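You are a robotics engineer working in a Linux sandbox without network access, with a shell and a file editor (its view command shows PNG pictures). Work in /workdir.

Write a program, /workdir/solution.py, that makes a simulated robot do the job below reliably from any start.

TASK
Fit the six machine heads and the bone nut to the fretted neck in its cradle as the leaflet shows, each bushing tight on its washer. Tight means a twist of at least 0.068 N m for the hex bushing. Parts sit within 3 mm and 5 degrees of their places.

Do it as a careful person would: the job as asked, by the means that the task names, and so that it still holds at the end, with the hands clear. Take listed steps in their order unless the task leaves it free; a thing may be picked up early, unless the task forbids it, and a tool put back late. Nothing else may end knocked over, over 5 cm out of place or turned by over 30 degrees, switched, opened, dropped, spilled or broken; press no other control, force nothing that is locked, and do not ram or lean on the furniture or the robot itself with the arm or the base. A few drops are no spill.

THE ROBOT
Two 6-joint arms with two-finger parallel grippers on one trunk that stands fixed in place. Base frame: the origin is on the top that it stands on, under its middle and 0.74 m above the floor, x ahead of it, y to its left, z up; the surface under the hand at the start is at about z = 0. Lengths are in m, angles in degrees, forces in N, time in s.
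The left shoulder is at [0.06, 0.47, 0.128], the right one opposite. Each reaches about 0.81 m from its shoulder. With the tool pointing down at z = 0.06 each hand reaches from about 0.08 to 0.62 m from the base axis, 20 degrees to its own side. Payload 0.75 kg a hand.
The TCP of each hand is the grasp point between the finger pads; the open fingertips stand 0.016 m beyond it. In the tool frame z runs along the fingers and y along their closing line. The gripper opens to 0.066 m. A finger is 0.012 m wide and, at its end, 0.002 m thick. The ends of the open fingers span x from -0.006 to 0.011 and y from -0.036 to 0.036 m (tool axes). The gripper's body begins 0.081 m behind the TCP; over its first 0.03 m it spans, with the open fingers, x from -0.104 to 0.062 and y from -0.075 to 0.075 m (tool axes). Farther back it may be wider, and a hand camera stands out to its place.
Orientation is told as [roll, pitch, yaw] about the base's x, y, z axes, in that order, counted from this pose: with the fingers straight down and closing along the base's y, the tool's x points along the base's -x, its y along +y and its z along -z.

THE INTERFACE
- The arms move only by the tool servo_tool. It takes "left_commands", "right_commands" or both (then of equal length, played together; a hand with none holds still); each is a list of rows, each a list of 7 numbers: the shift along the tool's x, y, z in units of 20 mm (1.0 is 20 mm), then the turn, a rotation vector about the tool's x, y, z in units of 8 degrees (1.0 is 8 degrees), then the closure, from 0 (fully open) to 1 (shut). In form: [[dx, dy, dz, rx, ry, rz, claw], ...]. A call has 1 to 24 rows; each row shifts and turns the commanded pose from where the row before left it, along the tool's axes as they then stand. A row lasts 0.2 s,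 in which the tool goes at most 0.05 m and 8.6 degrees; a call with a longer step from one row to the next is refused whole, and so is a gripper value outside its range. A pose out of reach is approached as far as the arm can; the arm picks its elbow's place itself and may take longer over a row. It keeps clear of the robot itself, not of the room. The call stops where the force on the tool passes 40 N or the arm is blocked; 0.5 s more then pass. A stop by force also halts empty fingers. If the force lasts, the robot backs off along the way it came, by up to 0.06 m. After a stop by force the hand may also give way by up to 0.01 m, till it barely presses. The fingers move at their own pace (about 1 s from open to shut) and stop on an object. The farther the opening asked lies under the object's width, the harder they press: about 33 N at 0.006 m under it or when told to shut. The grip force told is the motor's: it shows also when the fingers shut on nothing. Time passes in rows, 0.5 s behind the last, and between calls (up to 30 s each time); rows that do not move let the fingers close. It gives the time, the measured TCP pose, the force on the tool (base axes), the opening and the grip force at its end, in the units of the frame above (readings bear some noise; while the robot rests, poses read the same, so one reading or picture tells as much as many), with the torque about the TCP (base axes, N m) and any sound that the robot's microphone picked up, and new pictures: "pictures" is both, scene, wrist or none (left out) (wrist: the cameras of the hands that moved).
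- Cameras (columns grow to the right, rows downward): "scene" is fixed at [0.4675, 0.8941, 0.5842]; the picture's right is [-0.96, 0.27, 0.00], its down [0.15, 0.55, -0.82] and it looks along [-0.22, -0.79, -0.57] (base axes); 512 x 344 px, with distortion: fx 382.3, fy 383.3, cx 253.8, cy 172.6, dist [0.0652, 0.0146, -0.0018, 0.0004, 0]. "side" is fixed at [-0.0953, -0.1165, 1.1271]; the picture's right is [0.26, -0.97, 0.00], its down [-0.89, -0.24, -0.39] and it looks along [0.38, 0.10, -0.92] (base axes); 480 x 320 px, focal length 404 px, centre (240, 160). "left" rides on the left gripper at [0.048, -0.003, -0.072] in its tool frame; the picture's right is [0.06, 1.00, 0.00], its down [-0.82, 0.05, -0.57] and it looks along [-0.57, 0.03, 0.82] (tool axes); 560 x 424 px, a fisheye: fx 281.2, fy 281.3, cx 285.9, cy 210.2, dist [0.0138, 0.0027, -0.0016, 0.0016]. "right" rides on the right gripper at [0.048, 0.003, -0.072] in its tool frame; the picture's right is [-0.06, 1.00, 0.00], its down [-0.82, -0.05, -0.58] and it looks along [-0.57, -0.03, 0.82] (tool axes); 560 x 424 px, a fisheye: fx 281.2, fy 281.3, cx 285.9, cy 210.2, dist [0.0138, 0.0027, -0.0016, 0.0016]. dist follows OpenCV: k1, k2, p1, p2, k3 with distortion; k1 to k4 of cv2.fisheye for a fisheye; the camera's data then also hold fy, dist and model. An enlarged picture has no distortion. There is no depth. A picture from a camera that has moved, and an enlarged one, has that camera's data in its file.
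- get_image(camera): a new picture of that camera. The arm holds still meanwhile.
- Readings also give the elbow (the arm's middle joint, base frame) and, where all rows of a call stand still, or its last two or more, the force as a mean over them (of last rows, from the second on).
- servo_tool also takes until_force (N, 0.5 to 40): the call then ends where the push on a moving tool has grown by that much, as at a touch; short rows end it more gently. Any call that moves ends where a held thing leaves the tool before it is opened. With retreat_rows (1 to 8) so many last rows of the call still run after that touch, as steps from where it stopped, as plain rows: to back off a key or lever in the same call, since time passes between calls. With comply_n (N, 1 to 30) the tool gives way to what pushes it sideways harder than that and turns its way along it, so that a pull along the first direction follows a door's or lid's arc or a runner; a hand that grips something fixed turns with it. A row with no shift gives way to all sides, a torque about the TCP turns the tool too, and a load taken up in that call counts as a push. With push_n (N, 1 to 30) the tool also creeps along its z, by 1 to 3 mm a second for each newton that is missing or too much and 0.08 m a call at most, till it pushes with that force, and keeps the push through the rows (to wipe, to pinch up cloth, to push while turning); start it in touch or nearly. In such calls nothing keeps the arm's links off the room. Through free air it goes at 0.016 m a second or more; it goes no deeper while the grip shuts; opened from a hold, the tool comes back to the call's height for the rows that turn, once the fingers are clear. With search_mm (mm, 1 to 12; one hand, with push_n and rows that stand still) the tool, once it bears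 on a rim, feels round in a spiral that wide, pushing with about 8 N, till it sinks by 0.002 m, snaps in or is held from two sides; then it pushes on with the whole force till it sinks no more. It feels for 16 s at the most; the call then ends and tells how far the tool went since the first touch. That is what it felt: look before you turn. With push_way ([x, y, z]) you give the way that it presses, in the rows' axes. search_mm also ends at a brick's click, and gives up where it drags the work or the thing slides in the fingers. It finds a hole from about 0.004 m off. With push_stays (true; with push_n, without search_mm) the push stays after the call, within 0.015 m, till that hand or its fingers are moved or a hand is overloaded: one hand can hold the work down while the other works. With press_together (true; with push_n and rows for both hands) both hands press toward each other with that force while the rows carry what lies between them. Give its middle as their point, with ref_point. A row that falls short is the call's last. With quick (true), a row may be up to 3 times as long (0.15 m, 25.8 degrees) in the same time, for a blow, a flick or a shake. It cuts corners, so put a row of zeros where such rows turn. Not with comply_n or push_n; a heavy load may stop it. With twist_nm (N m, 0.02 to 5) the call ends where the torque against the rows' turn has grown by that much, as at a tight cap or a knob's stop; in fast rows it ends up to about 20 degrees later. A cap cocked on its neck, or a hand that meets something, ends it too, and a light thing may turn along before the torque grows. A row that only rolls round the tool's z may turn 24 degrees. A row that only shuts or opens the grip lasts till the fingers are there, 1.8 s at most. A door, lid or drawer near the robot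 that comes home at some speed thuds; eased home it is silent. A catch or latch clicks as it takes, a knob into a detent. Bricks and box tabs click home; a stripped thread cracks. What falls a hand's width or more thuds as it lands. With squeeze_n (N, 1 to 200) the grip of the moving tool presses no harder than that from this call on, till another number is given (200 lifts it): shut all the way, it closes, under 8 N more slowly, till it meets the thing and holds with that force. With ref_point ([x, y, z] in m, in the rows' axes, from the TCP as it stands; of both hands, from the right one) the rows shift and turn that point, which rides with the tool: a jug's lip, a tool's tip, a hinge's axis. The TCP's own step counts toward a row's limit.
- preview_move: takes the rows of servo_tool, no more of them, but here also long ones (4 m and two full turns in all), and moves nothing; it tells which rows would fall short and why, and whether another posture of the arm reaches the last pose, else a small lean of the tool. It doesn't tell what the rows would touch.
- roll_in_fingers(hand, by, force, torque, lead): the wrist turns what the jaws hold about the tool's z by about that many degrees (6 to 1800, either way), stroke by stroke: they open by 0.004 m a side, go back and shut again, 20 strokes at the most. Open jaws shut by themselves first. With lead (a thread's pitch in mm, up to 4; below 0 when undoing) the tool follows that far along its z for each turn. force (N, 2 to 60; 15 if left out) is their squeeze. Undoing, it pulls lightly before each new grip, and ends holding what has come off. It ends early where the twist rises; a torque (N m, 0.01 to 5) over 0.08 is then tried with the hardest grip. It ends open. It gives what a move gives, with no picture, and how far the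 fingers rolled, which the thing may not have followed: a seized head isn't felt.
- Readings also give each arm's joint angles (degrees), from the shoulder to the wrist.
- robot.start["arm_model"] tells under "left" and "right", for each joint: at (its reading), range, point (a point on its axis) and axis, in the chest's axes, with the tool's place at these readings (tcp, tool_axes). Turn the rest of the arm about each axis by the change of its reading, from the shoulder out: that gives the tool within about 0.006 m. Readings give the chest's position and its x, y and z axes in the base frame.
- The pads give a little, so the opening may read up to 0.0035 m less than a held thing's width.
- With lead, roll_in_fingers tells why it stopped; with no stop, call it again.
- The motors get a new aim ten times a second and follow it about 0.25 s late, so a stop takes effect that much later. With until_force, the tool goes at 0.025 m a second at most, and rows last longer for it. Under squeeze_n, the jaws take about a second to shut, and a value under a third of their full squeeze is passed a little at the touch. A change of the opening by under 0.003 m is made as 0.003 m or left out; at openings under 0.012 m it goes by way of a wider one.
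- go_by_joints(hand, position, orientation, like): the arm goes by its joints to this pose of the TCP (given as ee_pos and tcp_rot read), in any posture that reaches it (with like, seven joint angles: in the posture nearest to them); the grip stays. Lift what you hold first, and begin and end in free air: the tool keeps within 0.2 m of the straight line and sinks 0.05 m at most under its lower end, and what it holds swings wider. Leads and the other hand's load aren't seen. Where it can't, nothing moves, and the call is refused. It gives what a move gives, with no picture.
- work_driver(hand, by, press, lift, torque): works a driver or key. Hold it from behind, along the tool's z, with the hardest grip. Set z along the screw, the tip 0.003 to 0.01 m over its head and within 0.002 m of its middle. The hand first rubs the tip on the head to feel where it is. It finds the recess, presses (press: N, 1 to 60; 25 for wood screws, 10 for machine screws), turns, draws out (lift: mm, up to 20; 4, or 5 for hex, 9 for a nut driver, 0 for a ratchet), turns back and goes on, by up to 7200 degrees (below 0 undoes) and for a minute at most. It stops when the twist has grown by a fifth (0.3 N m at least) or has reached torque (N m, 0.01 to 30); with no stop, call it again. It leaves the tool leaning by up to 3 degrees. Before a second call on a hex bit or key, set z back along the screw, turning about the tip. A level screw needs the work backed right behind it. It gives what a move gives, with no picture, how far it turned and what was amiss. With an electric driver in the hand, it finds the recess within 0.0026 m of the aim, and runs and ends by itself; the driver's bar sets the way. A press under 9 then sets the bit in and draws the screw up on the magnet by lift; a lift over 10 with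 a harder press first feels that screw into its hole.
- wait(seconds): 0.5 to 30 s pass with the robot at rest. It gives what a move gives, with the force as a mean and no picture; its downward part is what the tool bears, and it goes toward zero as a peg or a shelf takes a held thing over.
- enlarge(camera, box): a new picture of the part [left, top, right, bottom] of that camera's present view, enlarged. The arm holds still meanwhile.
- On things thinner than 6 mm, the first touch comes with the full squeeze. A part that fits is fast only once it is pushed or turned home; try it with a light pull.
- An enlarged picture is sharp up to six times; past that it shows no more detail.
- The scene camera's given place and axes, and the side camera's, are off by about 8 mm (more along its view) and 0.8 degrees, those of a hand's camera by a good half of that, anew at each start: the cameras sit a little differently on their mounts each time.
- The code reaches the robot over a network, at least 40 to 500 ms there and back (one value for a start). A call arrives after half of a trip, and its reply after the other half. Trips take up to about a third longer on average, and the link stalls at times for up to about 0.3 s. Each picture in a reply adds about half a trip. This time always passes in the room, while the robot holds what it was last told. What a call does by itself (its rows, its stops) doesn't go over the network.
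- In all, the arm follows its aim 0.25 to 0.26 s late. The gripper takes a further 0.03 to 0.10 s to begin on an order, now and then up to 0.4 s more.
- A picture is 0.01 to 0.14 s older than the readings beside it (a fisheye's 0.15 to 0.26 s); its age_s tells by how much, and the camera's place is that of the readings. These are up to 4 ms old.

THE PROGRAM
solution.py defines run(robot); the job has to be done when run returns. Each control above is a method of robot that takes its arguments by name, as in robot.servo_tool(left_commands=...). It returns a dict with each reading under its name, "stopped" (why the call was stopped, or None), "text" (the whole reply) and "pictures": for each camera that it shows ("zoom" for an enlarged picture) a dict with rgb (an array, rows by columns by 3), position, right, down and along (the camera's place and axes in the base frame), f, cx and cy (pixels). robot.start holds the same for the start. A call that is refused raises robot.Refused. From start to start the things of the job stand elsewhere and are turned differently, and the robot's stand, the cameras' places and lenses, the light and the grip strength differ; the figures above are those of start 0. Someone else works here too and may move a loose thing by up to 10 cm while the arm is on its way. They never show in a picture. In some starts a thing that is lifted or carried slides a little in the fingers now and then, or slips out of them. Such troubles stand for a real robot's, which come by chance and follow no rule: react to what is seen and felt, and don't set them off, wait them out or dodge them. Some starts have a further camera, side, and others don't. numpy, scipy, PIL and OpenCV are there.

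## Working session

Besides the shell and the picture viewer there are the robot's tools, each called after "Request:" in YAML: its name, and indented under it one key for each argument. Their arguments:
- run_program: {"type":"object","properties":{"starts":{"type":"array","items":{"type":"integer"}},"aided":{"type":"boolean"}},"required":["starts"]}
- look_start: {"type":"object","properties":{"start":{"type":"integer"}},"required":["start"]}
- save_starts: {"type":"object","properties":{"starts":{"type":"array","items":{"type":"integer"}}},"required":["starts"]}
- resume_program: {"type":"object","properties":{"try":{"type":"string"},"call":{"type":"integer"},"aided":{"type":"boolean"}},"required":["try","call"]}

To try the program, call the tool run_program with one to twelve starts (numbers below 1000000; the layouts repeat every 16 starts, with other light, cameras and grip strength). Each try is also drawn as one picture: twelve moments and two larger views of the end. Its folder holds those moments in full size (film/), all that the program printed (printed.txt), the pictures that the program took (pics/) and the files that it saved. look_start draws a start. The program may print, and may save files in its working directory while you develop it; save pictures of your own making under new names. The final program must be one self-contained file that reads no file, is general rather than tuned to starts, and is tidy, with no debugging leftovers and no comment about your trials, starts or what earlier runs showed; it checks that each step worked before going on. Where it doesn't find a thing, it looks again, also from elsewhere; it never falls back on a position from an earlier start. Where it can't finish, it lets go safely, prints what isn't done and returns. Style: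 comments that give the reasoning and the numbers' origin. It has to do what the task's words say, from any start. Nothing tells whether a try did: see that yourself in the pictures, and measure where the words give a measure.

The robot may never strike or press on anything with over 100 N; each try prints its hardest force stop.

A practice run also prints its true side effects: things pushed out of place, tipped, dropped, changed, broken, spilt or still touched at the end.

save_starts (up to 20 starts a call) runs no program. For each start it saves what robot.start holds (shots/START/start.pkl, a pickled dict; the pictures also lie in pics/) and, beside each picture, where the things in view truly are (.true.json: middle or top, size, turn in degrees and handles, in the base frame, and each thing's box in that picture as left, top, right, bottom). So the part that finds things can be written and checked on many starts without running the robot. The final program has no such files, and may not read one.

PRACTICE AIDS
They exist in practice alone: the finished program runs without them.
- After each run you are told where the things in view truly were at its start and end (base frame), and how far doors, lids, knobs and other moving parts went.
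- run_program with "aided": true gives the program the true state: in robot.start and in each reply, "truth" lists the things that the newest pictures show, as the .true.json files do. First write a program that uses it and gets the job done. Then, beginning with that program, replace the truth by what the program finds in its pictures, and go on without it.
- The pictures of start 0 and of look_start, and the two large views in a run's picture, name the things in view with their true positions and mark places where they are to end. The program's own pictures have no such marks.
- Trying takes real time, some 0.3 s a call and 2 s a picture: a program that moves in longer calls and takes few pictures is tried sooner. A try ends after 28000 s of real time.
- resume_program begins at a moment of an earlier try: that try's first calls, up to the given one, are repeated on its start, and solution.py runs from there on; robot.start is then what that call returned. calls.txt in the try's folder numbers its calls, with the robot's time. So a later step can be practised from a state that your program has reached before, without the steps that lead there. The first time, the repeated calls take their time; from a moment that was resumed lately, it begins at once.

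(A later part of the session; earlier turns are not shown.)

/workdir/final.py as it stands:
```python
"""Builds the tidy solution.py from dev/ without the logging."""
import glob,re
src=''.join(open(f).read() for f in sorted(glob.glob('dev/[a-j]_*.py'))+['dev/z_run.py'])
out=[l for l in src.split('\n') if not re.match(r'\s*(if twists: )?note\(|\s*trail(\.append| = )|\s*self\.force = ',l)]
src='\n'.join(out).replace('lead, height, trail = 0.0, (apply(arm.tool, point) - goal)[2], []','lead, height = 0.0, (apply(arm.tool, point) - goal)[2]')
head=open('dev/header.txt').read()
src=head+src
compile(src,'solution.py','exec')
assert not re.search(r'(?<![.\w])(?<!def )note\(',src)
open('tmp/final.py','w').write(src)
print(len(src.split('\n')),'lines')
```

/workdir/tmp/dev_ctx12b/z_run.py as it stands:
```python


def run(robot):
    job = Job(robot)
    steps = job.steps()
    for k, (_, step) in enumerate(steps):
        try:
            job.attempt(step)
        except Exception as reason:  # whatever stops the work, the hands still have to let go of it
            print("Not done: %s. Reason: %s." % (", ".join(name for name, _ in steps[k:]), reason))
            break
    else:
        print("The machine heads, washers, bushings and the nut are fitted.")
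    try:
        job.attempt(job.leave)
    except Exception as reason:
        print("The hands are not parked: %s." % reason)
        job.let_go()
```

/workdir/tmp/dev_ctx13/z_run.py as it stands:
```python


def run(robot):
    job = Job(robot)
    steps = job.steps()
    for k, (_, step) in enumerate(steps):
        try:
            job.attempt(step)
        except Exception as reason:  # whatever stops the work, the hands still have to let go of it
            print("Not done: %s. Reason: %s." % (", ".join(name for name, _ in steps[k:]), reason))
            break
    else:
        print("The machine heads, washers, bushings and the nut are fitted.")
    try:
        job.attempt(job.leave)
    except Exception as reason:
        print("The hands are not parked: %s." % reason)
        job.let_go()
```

```bash
cd /workdir && cp tmp/final.py solution.py && cp tmp/final.py tmp/final_v2.py && python3 -m py_compile solution.py && wc -l solution.py && md5sum solution.py tmp/final_v1.py tmp/final_v2.py && head -40 solution.py
```

```text
2067 solution.py
28df1603455f17ec979e56f562767111  solution.py
4d65df4947af392bac254df67416d3f5  tmp/final_v1.py
28df1603455f17ec979e56f562767111  tmp/final_v2.py
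"""Fits six machine heads, their washers and bushings, and the bone nut to a guitar neck in its cradle.

The order is the leaflet's: heads into the nest, neck over their posts, washers, bushings, nut.
Things are found with the hand cameras, by colour first and then by fitting their edges. The arms' readings are some mm and
degrees off, so each arm is calibrated on the nest, and each pick and each placing is aimed by a picture from close by.
Each step ends with a look at its result, and is tried again after a slip, a miss or a part that has been moved.
"""
import copy
import functools
import itertools

import cv2
import numpy as np
from scipy.optimize import least_squares
from scipy.spatial import ConvexHull
from scipy.spatial.transform import Rotation

# Lengths are in mm and poses are 4 x 4 matrices throughout; only the calls to the robot use metres.
X, Y, Z = np.eye(3)
DOWN = np.diag([-1.0, 1.0, -1.0])  # the tool's axes at roll = pitch = yaw = 0


class Failed(Exception):
    """A step that cannot be done."""


class Mishap(Exception):
    """An attempt that went wrong; the step can be tried again."""


def unit(v):
    return np.asarray(v, float) / np.linalg.norm(v)


def turn(axis, degrees=None):
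    """Rotation matrix about an axis, or from a rotation vector in radians."""
    vector = np.asarray(axis, float) if degrees is None else unit(axis) * np.radians(degrees)
    return cv2.Rodrigues(vector)[0]
```

Request:
run_program:
  starts: [208,209,210,212,213,214,215,216,218,219,221,223]

```text
start 208: the program ran to its end; ended at 1913 s after 1314 calls; force stops 0; side effects: none; picture: runs/044_start208/film.png
truly, at the start (base frame, m): fretted maple neck middle [0.416, -0.225, 0.014], turned -88.0 degrees; slotted bone nut middle [0.093, -0.011, 0.005], turned 179.0 degrees; machine head middle [0.268, 0.453, 0.02], turned -42.0 degrees; dished washer middle [0.447, 0.347, 0.018], turned -90.0 degrees; machine head middle [0.271, 0.231, 0.02], turned 109.0 degrees; dished washer middle [0.447, 0.313, 0.018], turned -90.0 degrees; machine head middle [0.375, 0.199, 0.02], turned 161.0 degrees; dished washer middle [0.447, 0.279, 0.018], turned -90.0 degrees; machine head middle [0.289, 0.293, 0.02], turned 32.0 degrees; dished washer middle [0.447, 0.245, 0.018], turned -90.0 degrees; machine head middle [0.628, 0.414, 0.02], turned 7.0 degrees; dished washer middle [0.447, 0.211, 0.018], turned -90.0 degrees; machine head middle [0.206, 0.298, 0.02], turned -131.0 degrees; dished washer middle [0.447, 0.177, 0.018], turned -90.0 degrees; hex bushing middle [0.612, 0.224, 0.005], turned -87.0 degrees; hex bushing middle [0.552, 0.236, 0.005], turned 71.0 degrees
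truly, at the end (base frame, m): fretted maple neck middle [0.298, -0.199, 0.047], turned -90.0 degrees; slotted bone nut middle [0.298, -0.052, 0.061], turned -90.0 degrees; machine head middle [0.264, 0.049, 0.042], turned 87.0 degrees; dished washer middle [0.317, 0.087, 0.048], turned 112.0 degrees; machine head middle [0.33, 0.085, 0.042], turned -94.0 degrees; dished washer middle [0.277, 0.087, 0.048], turned 115.0 degrees; machine head middle [0.33, 0.045, 0.042], turned -94.0 degrees; dished washer middle [0.317, 0.047, 0.048], turned 105.0 degrees; machine head middle [0.264, 0.089, 0.042], turned 87.0 degrees; dished washer middle [0.277, 0.047, 0.048], turned 21.0 degrees; machine head middle [0.264, 0.009, 0.042], turned 88.0 degrees; dished washer middle [0.317, 0.007, 0.048], turned 90.0 degrees; machine head middle [0.33, 0.005, 0.042], turned -93.0 degrees; dished washer middle [0.277, 0.007, 0.048], turned 110.0 degrees; hex bushing middle [0.317, 0.047, 0.046], turned -9.0 degrees; hex bushing middle [0.317, 0.007, 0.046], turned 4.0 degrees
Setback: a machine head is no longer where it was.
The machine heads, washers, bushings and the nut are fitted.

start 209: the program ran to its end; ended at 2000 s after 1265 calls; force stops 0; side effects: none; picture: runs/044_start209/film.png
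truly, at the start (base frame, m): fretted maple neck middle [0.403, -0.222, 0.014], turned -90.0 degrees; slotted bone nut middle [0.125, 0.094, 0.005], turned -167.0 degrees; machine head middle [0.142, 0.224, 0.02], turned 67.0 degrees; dished washer middle [0.457, 0.355, 0.018], turned -90.0 degrees; machine head middle [0.489, 0.093, 0.02], turned 51.0 degrees; dished washer middle [0.457, 0.321, 0.018], turned -90.0 degrees; machine head middle [0.363, 0.271, 0.02], turned 170.0 degrees; dished washer middle [0.457, 0.287, 0.018], turned -90.0 degrees; machine head middle [0.587, 0.198, 0.02], turned 140.0 degrees; dished washer middle [0.457, 0.253, 0.018], turned -90.0 degrees; machine head middle [0.222, 0.335, 0.02], turned -15.0 degrees; dished washer middle [0.457, 0.219, 0.018], turned -90.0 degrees; machine head middle [0.59, 0.335, 0.02], turned -104.0 degrees; dished washer middle [0.457, 0.185, 0.018], turned -90.0 degrees; hex bushing middle [0.369, 0.421, 0.005], turned -93.0 degrees; hex bushing middle [0.338, 0.36, 0.005], turned 23.0 degrees
truly, at the end (base frame, m): fretted maple neck middle [0.299, -0.198, 0.047], turned -90.0 degrees; slotted bone nut middle [0.299, -0.052, 0.061], turned -90.0 degrees; machine head middle [0.33, 0.005, 0.042], turned -93.0 degrees; dished washer middle [0.317, 0.087, 0.048], turned -52.0 degrees; machine head middle [0.264, 0.09, 0.042], turned 86.0 degrees; dished washer middle [0.277, 0.087, 0.048], turned -125.0 degrees; machine head middle [0.33, 0.085, 0.042], turned -94.0 degrees; dished washer middle [0.317, 0.048, 0.048], turned -104.0 degrees; machine head middle [0.33, 0.045, 0.042], turned -94.0 degrees; dished washer middle [0.277, 0.047, 0.048], turned -105.0 degrees; machine head middle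 [0.264, 0.049, 0.042], turned 87.0 degrees; dished washer middle [0.317, 0.007, 0.048], turned 55.0 degrees; machine head middle [0.264, 0.009, 0.042], turned 87.0 degrees; dished washer middle [0.277, 0.007, 0.048], turned -106.0 degrees; hex bushing middle [0.277, 0.047, 0.046], turned -103.0 degrees; red nut driver middle [0.5, -0.271, 0.031], turned -59.0 degrees
Setback: a machine head is no longer where it was.
The machine heads, washers, bushings and the nut are fitted.

start 210: the program ran to its end; ended at 1971 s after 1416 calls; force stops 0; side effects: none; picture: runs/044_start210/film.png
truly, at the start (base frame, m): fretted maple neck middle [0.411, -0.222, 0.014], turned -89.0 degrees; slotted bone nut middle [0.281, 0.234, 0.005], turned -89.0 degrees; machine head middle [0.289, 0.284, 0.02], turned 36.0 degrees; dished washer middle [0.436, 0.399, 0.018], turned -82.0 degrees; machine head middle [0.264, 0.417, 0.02], turned 148.0 degrees; dished washer middle [0.441, 0.365, 0.018], turned -82.0 degrees; machine head middle [0.206, 0.201, 0.02], turned 24.0 degrees; dished washer middle [0.446, 0.332, 0.018], turned -82.0 degrees; machine head middle [0.602, 0.393, 0.02], turned 40.0 degrees; dished washer middle [0.451, 0.298, 0.018], turned -82.0 degrees; machine head middle [0.586, 0.17, 0.02], turned -106.0 degrees; dished washer middle [0.456, 0.264, 0.018], turned -82.0 degrees; machine head middle [0.577, 0.248, 0.02], turned 134.0 degrees; dished washer middle [0.46, 0.231, 0.018], turned -82.0 degrees; hex bushing middle [0.559, 0.379, 0.005], turned -36.0 degrees; hex bushing middle [0.517, 0.121, 0.005], turned 93.0 degrees
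truly, at the end (base frame, m): fretted maple neck middle [0.299, -0.2, 0.047], turned -90.0 degrees; slotted bone nut middle [0.298, -0.054, 0.061], turned 90.0 degrees; machine head middle [0.332, 0.083, 0.042], turned -94.0 degrees; dished washer middle [0.319, 0.086, 0.048], turned 101.0 degrees; machine head middle [0.332, 0.043, 0.042], turned -94.0 degrees; dished washer middle [0.279, 0.086, 0.048], turned -79.0 degrees; machine head middle [0.332, 0.003, 0.042], turned -93.0 degrees; dished washer middle [0.319, 0.046, 0.048], turned -134.0 degrees; machine head middle [0.266, 0.008, 0.042], turned 87.0 degrees; machine head middle [0.266, 0.088, 0.042], turned 86.0 degrees; dished washer middle [0.319, 0.006, 0.048], turned -131.0 degrees; machine head middle [0.266, 0.048, 0.042], turned 86.0 degrees; hex bushing middle [0.279, 0.006, 0.046], turned 54.0 degrees; hex bushing middle [0.319, 0.086, 0.046], turned 134.0 degrees; hex bushing middle [0.279, 0.086, 0.046], turned 132.0 degrees; hex bushing middle [0.319, 0.046, 0.046], turned 145.0 degrees
Setback: a move was stopped: stopped in row 1 (left hand): the held thing left the tool; the commanded pose is now the measured one.
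The machine heads, washers, bushings and the nut are fitted.

start 212: the program ran to its end; ended at 2185 s after 1437 calls; force stops 0; side effects: none; picture: runs/044_start212/film.png
truly, at the start (base frame, m): fretted maple neck middle [0.424, -0.221, 0.014], turned -92.0 degrees; slotted bone nut middle [0.505, 0.04, 0.005], turned 128.0 degrees; machine head middle [0.505, 0.41, 0.02], turned 30.0 degrees; dished washer middle [0.474, 0.338, 0.018], turned -96.0 degrees; machine head middle [0.614, 0.184, 0.02], turned 66.0 degrees; dished washer middle [0.47, 0.304, 0.018], turned -96.0 degrees; machine head middle [0.313, 0.292, 0.02], turned -94.0 degrees; dished washer middle [0.466, 0.27, 0.018], turned -96.0 degrees; machine head middle [0.366, 0.45, 0.02], turned -136.0 degrees; dished washer middle [0.463, 0.236, 0.018], turned -96.0 degrees; machine head middle [0.655, 0.364, 0.02], turned 21.0 degrees; machine head middle [0.302, 0.4, 0.02], turned -156.0 degrees; dished washer middle [0.455, 0.169, 0.018], turned -96.0 degrees; hex bushing middle [0.15, 0.251, 0.005], turned 63.0 degrees; hex bushing middle [0.581, 0.226, 0.005], turned -55.0 degrees; hex bushing middle [0.218, 0.336, 0.005], turned -178.0 degrees
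truly, at the end (base frame, m): fretted maple neck middle [0.298, -0.198, 0.047], turned -90.0 degrees; slotted bone nut middle [0.299, -0.052, 0.061], turned -90.0 degrees; machine head middle [0.264, 0.05, 0.042], turned 87.0 degrees; dished washer middle [0.317, 0.087, 0.048], turned -54.0 degrees; machine head middle [0.264, 0.09, 0.042], turned 87.0 degrees; dished washer middle [0.277, 0.087, 0.048], turned -7.0 degrees; machine head middle [0.33, 0.085, 0.042], turned -93.0 degrees; dished washer middle [0.317, 0.048, 0.048], turned 127.0 degrees; machine head middle [0.33, 0.005, 0.042], turned -93.0 degrees; dished washer middle [0.277, 0.048, 0.048], turned 127.0 degrees; machine head middle [0.264, 0.01, 0.042], turned 87.0 degrees; dished washer middle [0.317, 0.007, 0.048], turned 148.0 degrees; machine head middle [0.33, 0.045, 0.042], turned -94.0 degrees; dished washer middle [0.277, 0.007, 0.048], turned 153.0 degrees; hex bushing middle [0.277, 0.047, 0.046], turned -46.0 degrees; hex bushing middle [0.317, 0.047, 0.046], turned -15.0 degrees
Setback: a bushing is no longer where it was.
Setback: a bushing does not go into its place.
Setback: a bushing has shifted in the fingers.
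Setback: a bushing has shifted in the fingers.
The machine heads, washers, bushings and the nut are fitted.

start 213: the program ran to its end; ended at 1852 s after 1211 calls; force stops 0; side effects: none; picture: runs/044_start213/film.png
truly, at the start (base frame, m): fretted maple neck middle [0.42, -0.253, 0.014], turned -92.0 degrees; slotted bone nut middle [0.476, 0.12, 0.005], turned -28.0 degrees; machine head middle [0.279, 0.281, 0.02], turned 42.0 degrees; dished washer middle [0.48, 0.372, 0.018], turned -88.0 degrees; machine head middle [0.354, 0.195, 0.02], turned 43.0 degrees; dished washer middle [0.481, 0.338, 0.018], turned -88.0 degrees; machine head middle [0.125, 0.24, 0.02], turned 95.0 degrees; dished washer middle [0.482, 0.304, 0.018], turned -88.0 degrees; machine head middle [0.299, 0.199, 0.02], turned 7.0 degrees; dished washer middle [0.483, 0.271, 0.018], turned -88.0 degrees; machine head middle [0.226, 0.2, 0.02], turned 113.0 degrees; dished washer middle [0.484, 0.237, 0.018], turned -88.0 degrees; machine head middle [0.372, 0.304, 0.02], turned -99.0 degrees; dished washer middle [0.485, 0.203, 0.018], turned -88.0 degrees; hex bushing middle [0.517, 0.089, 0.005], turned 54.0 degrees; hex bushing middle [0.441, 0.287, 0.005], turned 67.0 degrees
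truly, at the end (base frame, m): fretted maple neck middle [0.299, -0.198, 0.047], turned -90.0 degrees; slotted bone nut middle [0.297, -0.052, 0.061], turned 90.0 degrees; machine head middle [0.33, 0.045, 0.042], turned -94.0 degrees; dished washer middle [0.317, 0.087, 0.048], turned 146.0 degrees; machine head middle [0.264, 0.09, 0.042], turned 87.0 degrees; dished washer middle [0.277, 0.087, 0.048], turned -147.0 degrees; machine head middle [0.264, 0.009, 0.042], turned 87.0 degrees; dished washer middle [0.317, 0.048, 0.048], turned 135.0 degrees; machine head middle [0.33, 0.085, 0.042], turned -93.0 degrees; dished washer middle [0.277, 0.047, 0.048], turned 132.0 degrees; machine head middle [0.33, 0.005, 0.042], turned -93.0 degrees; dished washer middle [0.317, 0.007, 0.048], turned 145.0 degrees; machine head middle [0.264, 0.049, 0.042], turned 87.0 degrees; dished washer middle [0.277, 0.007, 0.048], turned 176.0 degrees; hex bushing middle [0.277, 0.087, 0.046], turned 171.0 degrees; hex bushing middle [0.317, 0.087, 0.046], turned 174.0 degrees
The machine heads, washers, bushings and the nut are fitted.

start 214: the program ran to its end; ended at 2175 s after 1291 calls; force stops 0; side effects: none; picture: runs/044_start214/film.png
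truly, at the start (base frame, m): fretted maple neck middle [0.369, -0.194, 0.014], turned -89.0 degrees; slotted bone nut middle [0.451, -0.01, 0.005], turned -33.0 degrees; machine head middle [0.096, 0.302, 0.02], turned 76.0 degrees; dished washer middle [0.406, 0.347, 0.018], turned -93.0 degrees; machine head middle [0.091, 0.12, 0.02], turned -149.0 degrees; dished washer middle [0.405, 0.313, 0.018], turned -93.0 degrees; machine head middle [0.118, 0.19, 0.02], turned 41.0 degrees; dished washer middle [0.403, 0.279, 0.018], turned -93.0 degrees; machine head middle [0.33, 0.384, 0.02], turned -22.0 degrees; dished washer middle [0.402, 0.245, 0.018], turned -93.0 degrees; machine head middle [0.614, 0.335, 0.02], turned -98.0 degrees; dished washer middle [0.4, 0.211, 0.018], turned -93.0 degrees; machine head middle [0.246, 0.32, 0.02], turned 24.0 degrees; dished washer middle [0.398, 0.177, 0.018], turned -93.0 degrees; hex bushing middle [0.577, 0.25, 0.005], turned 74.0 degrees; hex bushing middle [0.503, 0.231, 0.005], turned 47.0 degrees
truly, at the end (base frame, m): fretted maple neck middle [0.248, -0.199, 0.047], turned -90.0 degrees; slotted bone nut middle [0.248, -0.053, 0.061], turned -90.0 degrees; machine head middle [0.28, 0.005, 0.042], turned -93.0 degrees; dished washer middle [0.267, 0.087, 0.048], turned -21.0 degrees; machine head middle [0.28, 0.045, 0.042], turned -93.0 degrees; dished washer middle [0.227, 0.087, 0.048], turned -74.0 degrees; machine head middle [0.214, 0.089, 0.042], turned 88.0 degrees; dished washer middle [0.267, 0.047, 0.048], turned -79.0 degrees; machine head middle [0.28, 0.085, 0.042], turned -94.0 degrees; dished washer middle [0.227, 0.047, 0.048], turned -128.0 degrees; machine head middle [0.214, 0.009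, 0.042], turned 86.0 degrees; dished washer middle [0.267, 0.007, 0.048], turned -77.0 degrees; machine head middle [0.214, 0.049, 0.042], turned 87.0 degrees; dished washer middle [0.227, 0.007, 0.048], turned -75.0 degrees; hex bushing middle [0.267, 0.007, 0.046], turned 128.0 degrees; hex bushing middle [0.227, 0.087, 0.046], turned -28.0 degrees
Setback: a move was stopped: stopped in row 1 (left hand): the held thing left the tool; the commanded pose is now the measured one.
The machine heads, washers, bushings and the nut are fitted.

start 215: the program ran to its end; ended at 1922 s after 1313 calls; force stops 0; side effects: none; picture: runs/044_start215/film.png
truly, at the start (base frame, m): fretted maple neck middle [0.432, -0.206, 0.014], turned -90.0 degrees; slotted bone nut middle [0.543, 0.131, 0.005], turned 18.0 degrees; machine head middle [0.209, 0.386, 0.02], turned 180.0 degrees; dished washer middle [0.457, 0.355, 0.018], turned -90.0 degrees; machine head middle [0.541, 0.432, 0.02], turned 57.0 degrees; dished washer middle [0.457, 0.321, 0.018], turned -90.0 degrees; machine head middle [0.424, 0.444, 0.02], turned -100.0 degrees; dished washer middle [0.457, 0.287, 0.018], turned -90.0 degrees; machine head middle [0.35, 0.283, 0.02], turned -50.0 degrees; dished washer middle [0.457, 0.253, 0.018], turned -90.0 degrees; machine head middle [0.158, 0.246, 0.02], turned 17.0 degrees; dished washer middle [0.457, 0.219, 0.018], turned -90.0 degrees; machine head middle [0.33, 0.214, 0.02], turned -125.0 degrees; dished washer middle [0.457, 0.185, 0.018], turned -90.0 degrees; hex bushing middle [0.584, 0.289, 0.005], turned 32.0 degrees; hex bushing middle [0.105, 0.31, 0.005], turned -111.0 degrees
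truly, at the end (base frame, m): fretted maple neck middle [0.298, -0.198, 0.047], turned -90.0 degrees; slotted bone nut middle [0.298, -0.052, 0.061], turned -90.0 degrees; machine head middle [0.33, 0.005, 0.042], turned -93.0 degrees; machine head middle [0.264, 0.009, 0.042], turned 87.0 degrees; machine head middle [0.33, 0.045, 0.042], turned -94.0 degrees; machine head middle [0.264, 0.09, 0.042], turned 86.0 degrees; machine head middle [0.264, 0.05, 0.042], turned 86.0 degrees; dished washer middle [0.317, 0.007, 0.048], turned -173.0 degrees; machine head middle [0.33, 0.085, 0.042], turned -94.0 degrees; dished washer middle [0.277, 0.007, 0.048], turned -159.0 degrees; hex bushing middle [0.317, 0.087, 0.046], turned 129.0 degrees; hex bushing middle [0.277, 0.087, 0.046], turned 113.0 degrees; hex bushing middle [0.317, 0.007, 0.046], turned 129.0 degrees; red nut driver middle [0.506, -0.293, 0.031], turned -96.0 degrees; bushing board middle [0.476, 0.27, 0.01], turned -90.0 degrees; neck cradle middle [0.297, -0.195, 0.023], turned -90.0 degrees
Setback: a machine head is no longer where it was.
Setback: a bushing has been moved.
The machine heads, washers, bushings and the nut are fitted.

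start 216: the program ran to its end; ended at 1965 s after 1402 calls; force stops 0; side effects: none; picture: runs/044_start216/film.png
truly, at the start (base frame, m): fretted maple neck middle [0.41, -0.144, 0.014], turned -91.0 degrees; slotted bone nut middle [0.506, 0.047, 0.005], turned -102.0 degrees; machine head middle [0.374, 0.557, 0.02], turned 63.0 degrees; dished washer middle [0.457, 0.455, 0.018], turned -90.0 degrees; machine head middle [0.32, 0.285, 0.02], turned 98.0 degrees; dished washer middle [0.457, 0.421, 0.018], turned -90.0 degrees; machine head middle [0.451, 0.568, 0.02], turned -84.0 degrees; dished washer middle [0.457, 0.387, 0.018], turned -90.0 degrees; machine head middle [0.323, 0.391, 0.02], turned -13.0 degrees; dished washer middle [0.457, 0.353, 0.018], turned -90.0 degrees; machine head middle [0.174, 0.527, 0.02], turned -179.0 degrees; dished washer middle [0.457, 0.319, 0.018], turned -90.0 degrees; machine head middle [0.242, 0.292, 0.02], turned -15.0 degrees; dished washer middle [0.457, 0.285, 0.018], turned -90.0 degrees; hex bushing middle [0.573, 0.386, 0.005], turned -92.0 degrees; hex bushing middle [0.554, 0.526, 0.005], turned 46.0 degrees
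truly, at the end (base frame, m): fretted maple neck middle [0.3, -0.1, 0.047], turned -90.0 degrees; slotted bone nut middle [0.3, 0.047, 0.061], turned -90.0 degrees; machine head middle [0.332, 0.103, 0.042], turned -93.0 degrees; dished washer middle [0.32, 0.185, 0.048], turned 151.0 degrees; machine head middle [0.333, 0.183, 0.042], turned -94.0 degrees; dished washer middle [0.28, 0.186, 0.048], turned -45.0 degrees; machine head middle [0.267, 0.107, 0.042], turned 87.0 degrees; dished washer middle [0.32, 0.145, 0.048], turned 177.0 degrees; machine head middle [0.267, 0.188, 0.042], turned 87.0 degrees; dished washer middle [0.28, 0.145, 0.048], turned 41.0 degrees; machine head middle [0.267, 0.148, 0.042], turned 86.0 degrees; dished washer middle [0.319, 0.105, 0.048], turned -136.0 degrees; machine head middle [0.333, 0.143, 0.042], turned -94.0 degrees; hex bushing middle [0.32, 0.105, 0.046], turned 144.0 degrees; hex bushing middle [0.28, 0.105, 0.046], turned 32.0 degrees; hex bushing middle [0.28, 0.145, 0.046], turned -18.0 degrees
Setback: the machine head does not show in the fingers.
Setback: the machine head does not show in the fingers.
Setback: a machine head is no longer where it was.
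Setback: the washer slipped from the fingers.
Setback: the washer slipped from the fingers.
Setback: the fingers do not get to the bushing.
Setback: the fingers do not get to the bushing.
The machine heads, washers, bushings and the nut are fitted.

start 218: the program ran to its end; ended at 1715 s after 1188 calls; force stops 0; side effects: none; picture: runs/044_start218/film.png
truly, at the start (base frame, m): fretted maple neck middle [0.413, -0.172, 0.014], turned -90.0 degrees; slotted bone nut middle [0.481, 0.099, 0.005], turned 9.0 degrees; machine head middle [0.382, 0.274, 0.02], turned -161.0 degrees; dished washer middle [0.453, 0.392, 0.018], turned -96.0 degrees; machine head middle [0.385, 0.387, 0.02], turned -175.0 degrees; dished washer middle [0.45, 0.358, 0.018], turned -96.0 degrees; machine head middle [0.289, 0.353, 0.02], turned 115.0 degrees; dished washer middle [0.446, 0.325, 0.018], turned -96.0 degrees; machine head middle [0.314, 0.414, 0.02], turned 88.0 degrees; dished washer middle [0.443, 0.291, 0.018], turned -96.0 degrees; machine head middle [0.59, 0.473, 0.02], turned -166.0 degrees; dished washer middle [0.439, 0.257, 0.018], turned -96.0 degrees; machine head middle [0.673, 0.245, 0.02], turned 29.0 degrees; dished washer middle [0.436, 0.223, 0.018], turned -96.0 degrees; hex bushing middle [0.482, 0.473, 0.005], turned -19.0 degrees; hex bushing middle [0.342, 0.327, 0.005], turned 151.0 degrees
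truly, at the end (base frame, m): fretted maple neck middle [0.298, -0.148, 0.047], turned -90.0 degrees; slotted bone nut middle [0.296, -0.002, 0.061], turned -90.0 degrees; machine head middle [0.33, 0.135, 0.042], turned -93.0 degrees; dished washer middle [0.317, 0.137, 0.048], turned -110.0 degrees; machine head middle [0.264, 0.099, 0.042], turned 87.0 degrees; dished washer middle [0.277, 0.137, 0.048], turned 104.0 degrees; machine head middle [0.33, 0.095, 0.042], turned -93.0 degrees; dished washer middle [0.317, 0.097, 0.048], turned 119.0 degrees; machine head middle [0.264, 0.14, 0.042], turned 86.0 degrees; dished washer middle [0.277, 0.097, 0.048], turned 100.0 degrees; machine head middle [0.264, 0.059, 0.042], turned 88.0 degrees; dished washer middle [0.317, 0.057, 0.048], turned 103.0 degrees; machine head middle [0.33, 0.055, 0.042], turned -92.0 degrees; dished washer middle [0.277, 0.057, 0.048], turned 114.0 degrees; hex bushing middle [0.317, 0.057, 0.046], turned 12.0 degrees; hex bushing middle [0.317, 0.097, 0.046], turned 118.0 degrees
Setback: a machine head is no longer where it was.
The machine heads, washers, bushings and the nut are fitted.

start 219: the program ran to its end; ended at 1942 s after 1419 calls; force stops 0; side effects: none; picture: runs/044_start219/film.png
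truly, at the start (base frame, m): fretted maple neck middle [0.424, -0.229, 0.014], turned -91.0 degrees; slotted bone nut middle [0.492, -0.109, 0.005], turned -160.0 degrees; machine head middle [0.293, 0.189, 0.02], turned -93.0 degrees; dished washer middle [0.426, 0.312, 0.018], turned -82.0 degrees; machine head middle [0.58, 0.422, 0.02], turned 153.0 degrees; dished washer middle [0.431, 0.278, 0.018], turned -82.0 degrees; machine head middle [0.139, 0.13, 0.02], turned 143.0 degrees; dished washer middle [0.436, 0.245, 0.018], turned -82.0 degrees; machine head middle [0.296, 0.297, 0.02], turned 72.0 degrees; dished washer middle [0.441, 0.211, 0.018], turned -82.0 degrees; machine head middle [0.352, 0.363, 0.02], turned 42.0 degrees; dished washer middle [0.446, 0.177, 0.018], turned -82.0 degrees; machine head middle [0.116, 0.253, 0.02], turned -116.0 degrees; dished washer middle [0.45, 0.144, 0.018], turned -82.0 degrees; hex bushing middle [0.5, 0.085, 0.005], turned 30.0 degrees; hex bushing middle [0.375, 0.422, 0.005], turned 130.0 degrees
truly, at the end (base frame, m): fretted maple neck middle [0.297, -0.199, 0.047], turned -90.0 degrees; slotted bone nut middle [0.297, -0.052, 0.061], turned 90.0 degrees; machine head middle [0.264, 0.089, 0.042], turned 86.0 degrees; dished washer middle [0.317, 0.087, 0.048], turned 138.0 degrees; machine head middle [0.264, 0.009, 0.042], turned 87.0 degrees; dished washer middle [0.277, 0.087, 0.048], turned -158.0 degrees; machine head middle [0.264, 0.049, 0.042], turned 86.0 degrees; dished washer middle [0.317, 0.047, 0.048], turned 167.0 degrees; machine head middle [0.33, 0.085, 0.042], turned -93.0 degrees; dished washer middle [0.277, 0.047, 0.048], turned 167.0 degrees; machine head middle [0.33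, 0.045, 0.042], turned -94.0 degrees; dished washer middle [0.317, 0.007, 0.048], turned 169.0 degrees; machine head middle [0.33, 0.005, 0.042], turned -93.0 degrees; dished washer middle [0.277, 0.007, 0.048], turned -94.0 degrees; hex bushing middle [0.277, 0.087, 0.046], turned -52.0 degrees; hex bushing middle [0.317, 0.087, 0.046], turned 149.0 degrees
Setback: a machine head is no longer where it was.
Setback: a move was stopped: stopped in row 1 (left hand): the held thing left the tool; the commanded pose is now the measured one.
The machine heads, washers, bushings and the nut are fitted.

start 221: the program ran to its end; ended at 2028 s after 1265 calls; force stops 0; side effects: none; picture: runs/044_start221/film.png
truly, at the start (base frame, m): fretted maple neck middle [0.433, -0.301, 0.014], turned -90.0 degrees; slotted bone nut middle [0.395, 0.068, 0.005], turned -81.0 degrees; machine head middle [0.171, 0.339, 0.02], turned -167.0 degrees; dished washer middle [0.457, 0.355, 0.018], turned -90.0 degrees; machine head middle [0.6, 0.324, 0.02], turned -179.0 degrees; dished washer middle [0.457, 0.321, 0.018], turned -90.0 degrees; machine head middle [0.285, 0.403, 0.02], turned -9.0 degrees; dished washer middle [0.457, 0.287, 0.018], turned -90.0 degrees; machine head middle [0.373, 0.435, 0.02], turned 65.0 degrees; dished washer middle [0.457, 0.253, 0.018], turned -90.0 degrees; machine head middle [0.473, 0.101, 0.02], turned -48.0 degrees; dished washer middle [0.457, 0.219, 0.018], turned -90.0 degrees; machine head middle [0.356, 0.213, 0.02], turned -168.0 degrees; dished washer middle [0.457, 0.185, 0.018], turned -90.0 degrees; hex bushing middle [0.27, 0.181, 0.005], turned 138.0 degrees; hex bushing middle [0.389, 0.145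, 0.005], turned 95.0 degrees
truly, at the end (base frame, m): fretted maple neck middle [0.3, -0.2, 0.047], turned -90.0 degrees; slotted bone nut middle [0.3, -0.054, 0.061], turned -90.0 degrees; machine head middle [0.332, 0.004, 0.042], turned -93.0 degrees; dished washer middle [0.32, 0.086, 0.048], turned 72.0 degrees; machine head middle [0.266, 0.008, 0.042], turned 87.0 degrees; dished washer middle [0.28, 0.086, 0.048], turned 68.0 degrees; machine head middle [0.332, 0.043, 0.042], turned -94.0 degrees; machine head middle [0.266, 0.048, 0.042], turned 86.0 degrees; machine head middle [0.267, 0.088, 0.042], turned 87.0 degrees; dished washer middle [0.319, 0.006, 0.048], turned -47.0 degrees; machine head middle [0.332, 0.083, 0.042], turned -94.0 degrees; dished washer middle [0.279, 0.006, 0.048], turned 18.0 degrees; hex bushing middle [0.319, 0.006, 0.046], turned 164.0 degrees; hex bushing middle [0.319, 0.046, 0.046], turned 157.0 degrees; hex bushing middle [0.279, 0.006, 0.046], turned 122.0 degrees; hex bushing middle [0.319, 0.086, 0.046], turned 73.0 degrees
Setback: a move was stopped: stopped in row 1 (left hand): the held thing left the tool; the commanded pose is now the measured one.
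Setback: a bushing has shifted in the fingers.
The machine heads, washers, bushings and the nut are fitted.

start 223: the program ran to its end; ended at 196 s after 72 calls; force stops 0; side effects: none; picture: runs/044_start223/film.png
truly, at the start (base frame, m): fretted maple neck middle [0.358, -0.188, 0.014], turned -90.0 degrees; slotted bone nut middle [0.588, 0.231, 0.005], turned 21.0 degrees; machine head middle [0.298, 0.408, 0.02], turned 32.0 degrees; dished washer middle [0.407, 0.405, 0.018], turned -90.0 degrees; machine head middle [0.199, 0.242, 0.02], turned 156.0 degrees; dished washer middle [0.407, 0.371, 0.018], turned -90.0 degrees; machine head middle [0.342, 0.47, 0.02], turned 86.0 degrees; dished washer middle [0.407, 0.337, 0.018], turned -90.0 degrees; machine head middle [0.298, 0.331, 0.02], turned 160.0 degrees; dished washer middle [0.407, 0.303, 0.018], turned -90.0 degrees; machine head middle [0.581, 0.292, 0.02], turned 132.0 degrees; dished washer middle [0.407, 0.269, 0.018], turned -90.0 degrees; machine head middle [0.136, 0.356, 0.02], turned -127.0 degrees; dished washer middle [0.407, 0.235, 0.018], turned -90.0 degrees; hex bushing middle [0.602, 0.372, 0.005], turned -13.0 degrees; hex bushing middle [0.152, 0.122, 0.005], turned 141.0 degrees
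truly, at the end (base frame, m): fretted maple neck middle [0.358, -0.188, 0.014], turned -90.0 degrees; slotted bone nut middle [0.588, 0.231, 0.005], turned 21.0 degrees; machine head middle [0.298, 0.408, 0.02], turned 32.0 degrees; dished washer middle [0.407, 0.405, 0.018], turned -90.0 degrees; machine head middle [0.199, 0.242, 0.02], turned 156.0 degrees; dished washer middle [0.407, 0.371, 0.018], turned -90.0 degrees; machine head middle [0.342, 0.47, 0.02], turned 86.0 degrees; dished washer middle [0.407, 0.337, 0.018], turned -90.0 degrees; machine head middle [0.298, 0.331, 0.02], turned 160.0 degrees; dished washer middle [0.407, 0.303, 0.018], turned -90.0 degrees; machine head middle [0.581, 0.292, 0.02], turned 132.0 degrees; dished washer middle [0.407, 0.269, 0.018], turned -90.0 degrees; machine head middle [0.136, 0.356, 0.02], turned -127.0 degrees; dished washer middle [0.407, 0.235, 0.018], turned -90.0 degrees; hex bushing middle [0.602, 0.372, 0.005], turned -13.0 degrees; hex bushing middle [0.152, 0.122, 0.005], turned 141.0 degrees
Not done: finding the parts, machine head 1, machine head 2, machine head 3, machine head 4, machine head 5, machine head 6, neck, washer 1, washer 2, washer 3, washer 4, washer 5, washer 6, bushing 1, bushing 2, bushing 3, bushing 4, bushing 5, bushing 6, nut. Reason: not in sight: neck or strip or leaflet.
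```

```bash
cd /workdir && ls runs/044_start223 && ls runs/044_start223/pics | head -80 && cat runs/044_start223/printed.txt && grep -n "not in sight" -B60 -A12 solution.py | head -220
```

```text
calls.txt
film
film.png
pics
printed.txt
solution.py
000_left.json
000_left.png
000_right.json
000_right.png
000_scene.json
000_scene.png
000_side.json
000_side.png
002_zoom.json
002_zoom.png
004_zoom.json
004_zoom.png
008_left.json
008_left.png
011_left.json
011_left.png
013_zoom.json
013_zoom.png
016_zoom.json
016_zoom.png
018_zoom.json
018_zoom.png
021_zoom.json
021_zoom.png
023_zoom.json
023_zoom.png
026_zoom.json
026_zoom.png
028_zoom.json
028_zoom.png
031_zoom.json
031_zoom.png
035_zoom.json
035_zoom.png
037_zoom.json
037_zoom.png
040_zoom.json
040_zoom.png
042_zoom.json
042_zoom.png
045_zoom.json
045_zoom.png
047_zoom.json
047_zoom.png
050_zoom.json
050_zoom.png
052_zoom.json
052_zoom.png
057_left.json
057_left.png
060_left.json
060_left.png
062_left.json
062_left.png
065_left.json
065_left.png
067_left.json
067_left.png
070_left.json
070_left.png
073_left.json
073_left.png
076_left.json
076_left.png
079_left.json
079_left.png
082_left.json
082_left.png
085_left.json
085_left.png
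088_left.json
088_left.png
092_left.json
092_left.png
Not done: finding the parts, machine head 1, machine head 2, machine head 3, machine head 4, machine head 5, machine head 6, neck, washer 1, washer 2, washer 3, washer 4, washer 5, washer 6, bushing 1, bushing 2, bushing 3, bushing 4, bushing 5, bushing 6, nut. Reason: not in sight: neck or strip or leaflet.
1399-
1400-    def travel(self, arm, goal, opening=None, without=(), alone=True):
1401-        """Takes a hand, with what it holds, over everything to a pose; the other arm first gets out of the way."""
1402-        if alone and gap(arm.other.tool, PARKED[arm.other.side])[0] > 30:
1403-            self.travel(arm.other, PARKED[arm.other.side], alone=False)
1404-        points = hand_points(round(max(arm.opening, opening or 0)))
1405-        if self.holder is arm:
1406-            points = np.vstack([points, apply(inverse(self.hold), self.held.kind.hull)])
1407-        way = self.planner(*without).way(arm, goal, points)
1408-        if opening is not None:
1409-            arm.claw = 1 - min(opening, OPEN) / OPEN
1410-        self.check(arm, arm.follow(way, rest=1))
1411-
1412-    def holds(self, arm):
1413-        """Whether a part is between the fingers; those that miss a washer shut on its peg, of 11 mm at most."""
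1414-        return arm.opening > (11.5 if self.held.kind is WASHER else 1.5)
1415-
1416-    def check(self, arm, stop=None):
1417-        if self.holder is arm:
1418-            self.held.frame = arm.tool @ inverse(self.hold)
1419-            if not self.holds(arm):
1420-                raise Mishap("the %s slipped from the fingers" % self.held.kind.name)
1421-        if stop:
1422-            raise Mishap("a move was stopped: %s" % stop)
1423-
1424-    def free_looks(self, arm, tools):
1425-        relief = self.planner().wide
1426-        return [tool for tool in tools if arm.reaches(tool) and relief.room(apply(tool, hand_points(OPEN))) > 30]
1427-
1428-    def look_from(self, tools):
1429-        """Takes the left hand to the first of these poses that is free."""
1430-        tools = self.free_looks(self.left, tools)
1431-        if not tools:
1432-            raise Mishap("the left hand finds no place to look from")
1433-        self.travel(self.left, tools[0], OPEN)
1434-        return self.left
1435-
1436-    def look_across(self, point, yaws):
1437-        """Takes the left camera to where it sees a point from 45 degrees above, toward one of the headings."""
1438-        return self.look_from([self.left.viewpoint(point, 170, yaw, 25, 20) for yaw in yaws])
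1439-
1440-    def lookouts(self, arm, near=None):
1441-        """Takes a hand from lookout to lookout, and gives all pictures so far with what screens them."""
1442-        views, screens, side = [], [], np.sign(arm.shoulder[1])
1443-        swing = (0, 25, -25)[self.rounds % 3]  # each round sees things a little differently, past the fingers
1444-        tools = [pose((x, side * y, 230), tool_axes(side * yaw + swing, lean)) for x, y, yaw, lean in LOOKOUTS]
1445-        if near is not None:
1446-            close = [arm.viewpoint(near * [1, 1, 0], 270, heading(near - arm.shoulder) + yaw + swing, 5, 25) for yaw in (0, 75, -75)]
1447-            tools = close + sorted(tools, key=lambda tool: np.linalg.norm(tool[:2, 3] - near[:2]))
1448-        for tool in self.free_looks(arm, tools):
1449-            self.travel(arm, tool, OPEN)
1450-            views.append(arm.look())
1451-            screens.append(arm.screens())
1452-            yield views, screens
1453-        self.rounds += 1
1454-
1455-    def find_large(self, names, least, near=None):
1456-        for views, screens in self.lookouts(self.left, near):
1457-            if len(views) >= least and self.bench.find_large(views, screens, names):
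1458-                return views, screens
1459:        raise Failed("not in sight: " + " or ".join(names))
1460-
1461-    def find_parts(self, kinds, near=None):
1462-        """Looks for the missing parts; the right hand only looks for what is not on the left, as where a part has rolled far."""
1463-        for arm, first in ((self.left, near), (self.right, None)):
1464-            for views, _ in self.lookouts(arm, first):
1465-                self.bench.find_parts(arm, views[-1], kinds, near)
1466-                if not any(map(self.bench.lacks, kinds)):
1467-                    return
1468-
1469-    def find_washers(self):
1470-        """Finds the strip anew, and looks which of its pegs carry a washer."""
1471-        bench, arm, before = self.bench, self.left, self.bench.frames["strip"]
1472-        bench.parts = [part for part in bench.parts if part.kind is not WASHER or part.fitted]
1473-        self.find_large(["strip"], 3, before[:3, 3])
1474-        if gap(before, bench.frames["strip"])[1] > 90:  # without its washers it looks much the same both ways round
1475-            bench.frames["strip"] = bench.frames["strip"] @ pose(rotation=turn(Z, 180))
1476-        middle = bench.frames["strip"][:3, 3]
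1477-        # Seen that far ahead of the fingers, no peg hides behind them.
1478-        self.look_from([arm.viewpoint(middle, 240, heading(middle - arm.shoulder) + yaw, lean, 45)
1479-                        for yaw in (0, 40, -40) for lean in (-15, 0, -30)])
1480-        frames = [bench.frames["strip"] @ pose(peg) for peg in PEGS + PINS]
1481-        fits = [self.see(arm, WASHER.shape, frame, RESTING, frame[:3, 3], 14, hunt=4, others=[frame @ UPSIDE_DOWN]) for frame in frames]
1482-        fits = sorted(fits, key=lambda found: -found.support)[:bench.lacks(WASHER)]
1483-        bench.parts += [Part(WASHER, found.frame) for found in fits if found.share > 0.76 and found.count > 30]
1484-
1485-    def calibrate(self):
1486-        for arm in self.arms:
1487-            find_eye(arm)
1488-        # Till the arm's errors are known its pictures disagree, so each is searched by itself.
1489-        if not any(self.bench.find_large(views[-1:], screens[-1:], ["nest"]) for views, screens in self.lookouts(self.left)):
1490:            raise Failed("the nest is not in sight")
1491-        sightings, frames, shape = [], self.bench.frames, Bench.SHAPES["nest"]
1492-        for arm in self.arms:
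1493-            for distance, yaw, lean, off in NEST_LOOKS:
1494-                middle = frames["nest"][:3, 3]
1495-                bearing = heading(middle - arm.shoulder)
1496-                tool = arm.viewpoint(middle, distance, bearing + yaw, lean, off)
1497-                # A look that is out of reach is swung about the nest, toward the shoulder.
1498-                swung = [pose(middle, turn(turn(Z, bearing) @ Y, -angle)) @ pose(-middle) @ tool for angle in (0, 10, 20, 30)]
1499-                for tool in self.free_looks(arm, swung)[:1]:
1500-                    self.travel(arm, tool)
1501-                    view, screens = arm.look(middle, 80), [arm.screens()]
1502-                    found = fit([view], shape, frames["nest"], (10, 10, 10, 4, 4, 4), screens, hunt=30, reach=4)
--
1641-        """Takes a part in a grip that suits one of the goals, if need be after putting it down elsewhere."""
1642-        for _ in range(5):
1643-            stop = None
1644-            if not self.held:
1645-                move = self.planner(part).move(part, goals)
1646-                if move is None:  # it may come free when the others are gone; if it does not, it may have been seen wrongly
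1647-                    self.lose(part) if part.deferred else self.bench.parts.sort(key=lambda other: other is part)
1648-                    part.deferred = True
1649-                    break
1650-                arm, grip, stop = move
1651-                self.take(arm, part, grip)
1652-            costs = self.fitness(goals)
1653-            if min(costs) < (np.inf if stop is None else 3):
1654-                return goals[np.argmin(costs)]
1655-            if stop is None:
1656-                self.put_aside()
1657-            else:
1658-                self.set_down(stop)
1659-                part.setbacks.clear()
1660-        raise Mishap("no grip on a %s suits its place" % part.kind.name)
1661-
1662-
1663-# ---------------------------------------------------------------- the job
1664-
1665-POCKET_DEPTH = 5.0
1666-NECK_SEAT = pose(Z * (11 - POCKET_DEPTH))  # the headstock lies on the 11 mm housings
1667-POST_TOP = 29.0  # over the neck's back, as are the following heights
1668-WASHER_TOP = HEADSTOCK_TOP + 1.5
1669-POST_RINGS = [circle(radius, height) for radius, height in ((3, 16), (3, 21.9), (2.25, 24), (3, 26), (3, 27.6), (2, POST_TOP))]
1670-POST_TOPS = sum((Shape().stack(POST_RINGS, drawn=[5]).moved(pose(post)) for post in POSTS), Shape())
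1671-KNOB = Shape().stack(POST_RINGS[2:], drawn=[2, 3])  # the end of a post, which shows above a bushing
1672-HEADSTOCK_MIDDLE = (0, -10, HEADSTOCK_TOP)
1673-STANDING, HANGING = (3, 3, 3, 0.7, 0.7, 0.7), (3, 3, 5, 0.7, 0.7, 0.7)  # how far the guess of a large thing's pose may be off
1674-SCREWING = np.array([2.0, 0, TIP])  # near the wrist's axis, yet so far onto the pads that they span a flat of the hex
1675-
1676-
1677-def is_tight(twists):
1678-    """The torque reads with a spread of 0.03 N m, so the mean of three readings has to reach twice the 0.068 N m asked."""
1679-    return len(twists) >= 3 and np.mean(twists[-3:]) > 0.14
1680-
1681-
1682-class Job(Hands):
1683-    def survey(self):
1684-        self.bench = Bench()
1685-        self.calibrate()
1686-        self.bench.find_wall(*self.find_large(["neck", "strip", "leaflet"], 5))
1687-        self.bench.parts += [Part(WASHER, self.bench.frames["strip"] @ pose(peg)) for peg in PEGS]
1688-        self.find_parts([HEAD, BUSHING, NUT])
1689-
1690-    def loose(self, kind):
1691-        """A part of this kind that is still to be fitted."""
1692-        if self.held:
1693-            return self.held
1694-        if self.bench.lacks(kind) and not (self.sought and self.bench.loose(kind)):
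1695-            if kind is WASHER:
1696-                self.find_washers()
1697-            if self.bench.lacks(kind):
1698-                self.find_parts([kind], self.last_seen)
1699-            self.sought = True
1700-        if not self.bench.loose(kind):
1701:            raise Mishap("a %s is not in sight" % kind.name)
1702-        return self.bench.loose(kind)[0]
1703-
1704-    def see_large(self, arm, name, spot=(0, 0, 0), radius=70, slack=STANDING, shape=None, without=(), others=()):
1705-        frame = self.bench.frames[name]
1706-        found = self.see(arm, shape or Bench.SHAPES[name], frame, slack, apply(frame, spot), radius, [name, *without], others=others)
1707-        if found.share < 0.65:
1708-            raise Mishap("the %s is not where it was" % name)
1709-        return found.frame
1710-
1711-    def see_nest(self, arm, spot=None):
1712-        return self.see_large(arm, "nest")
1713-
```

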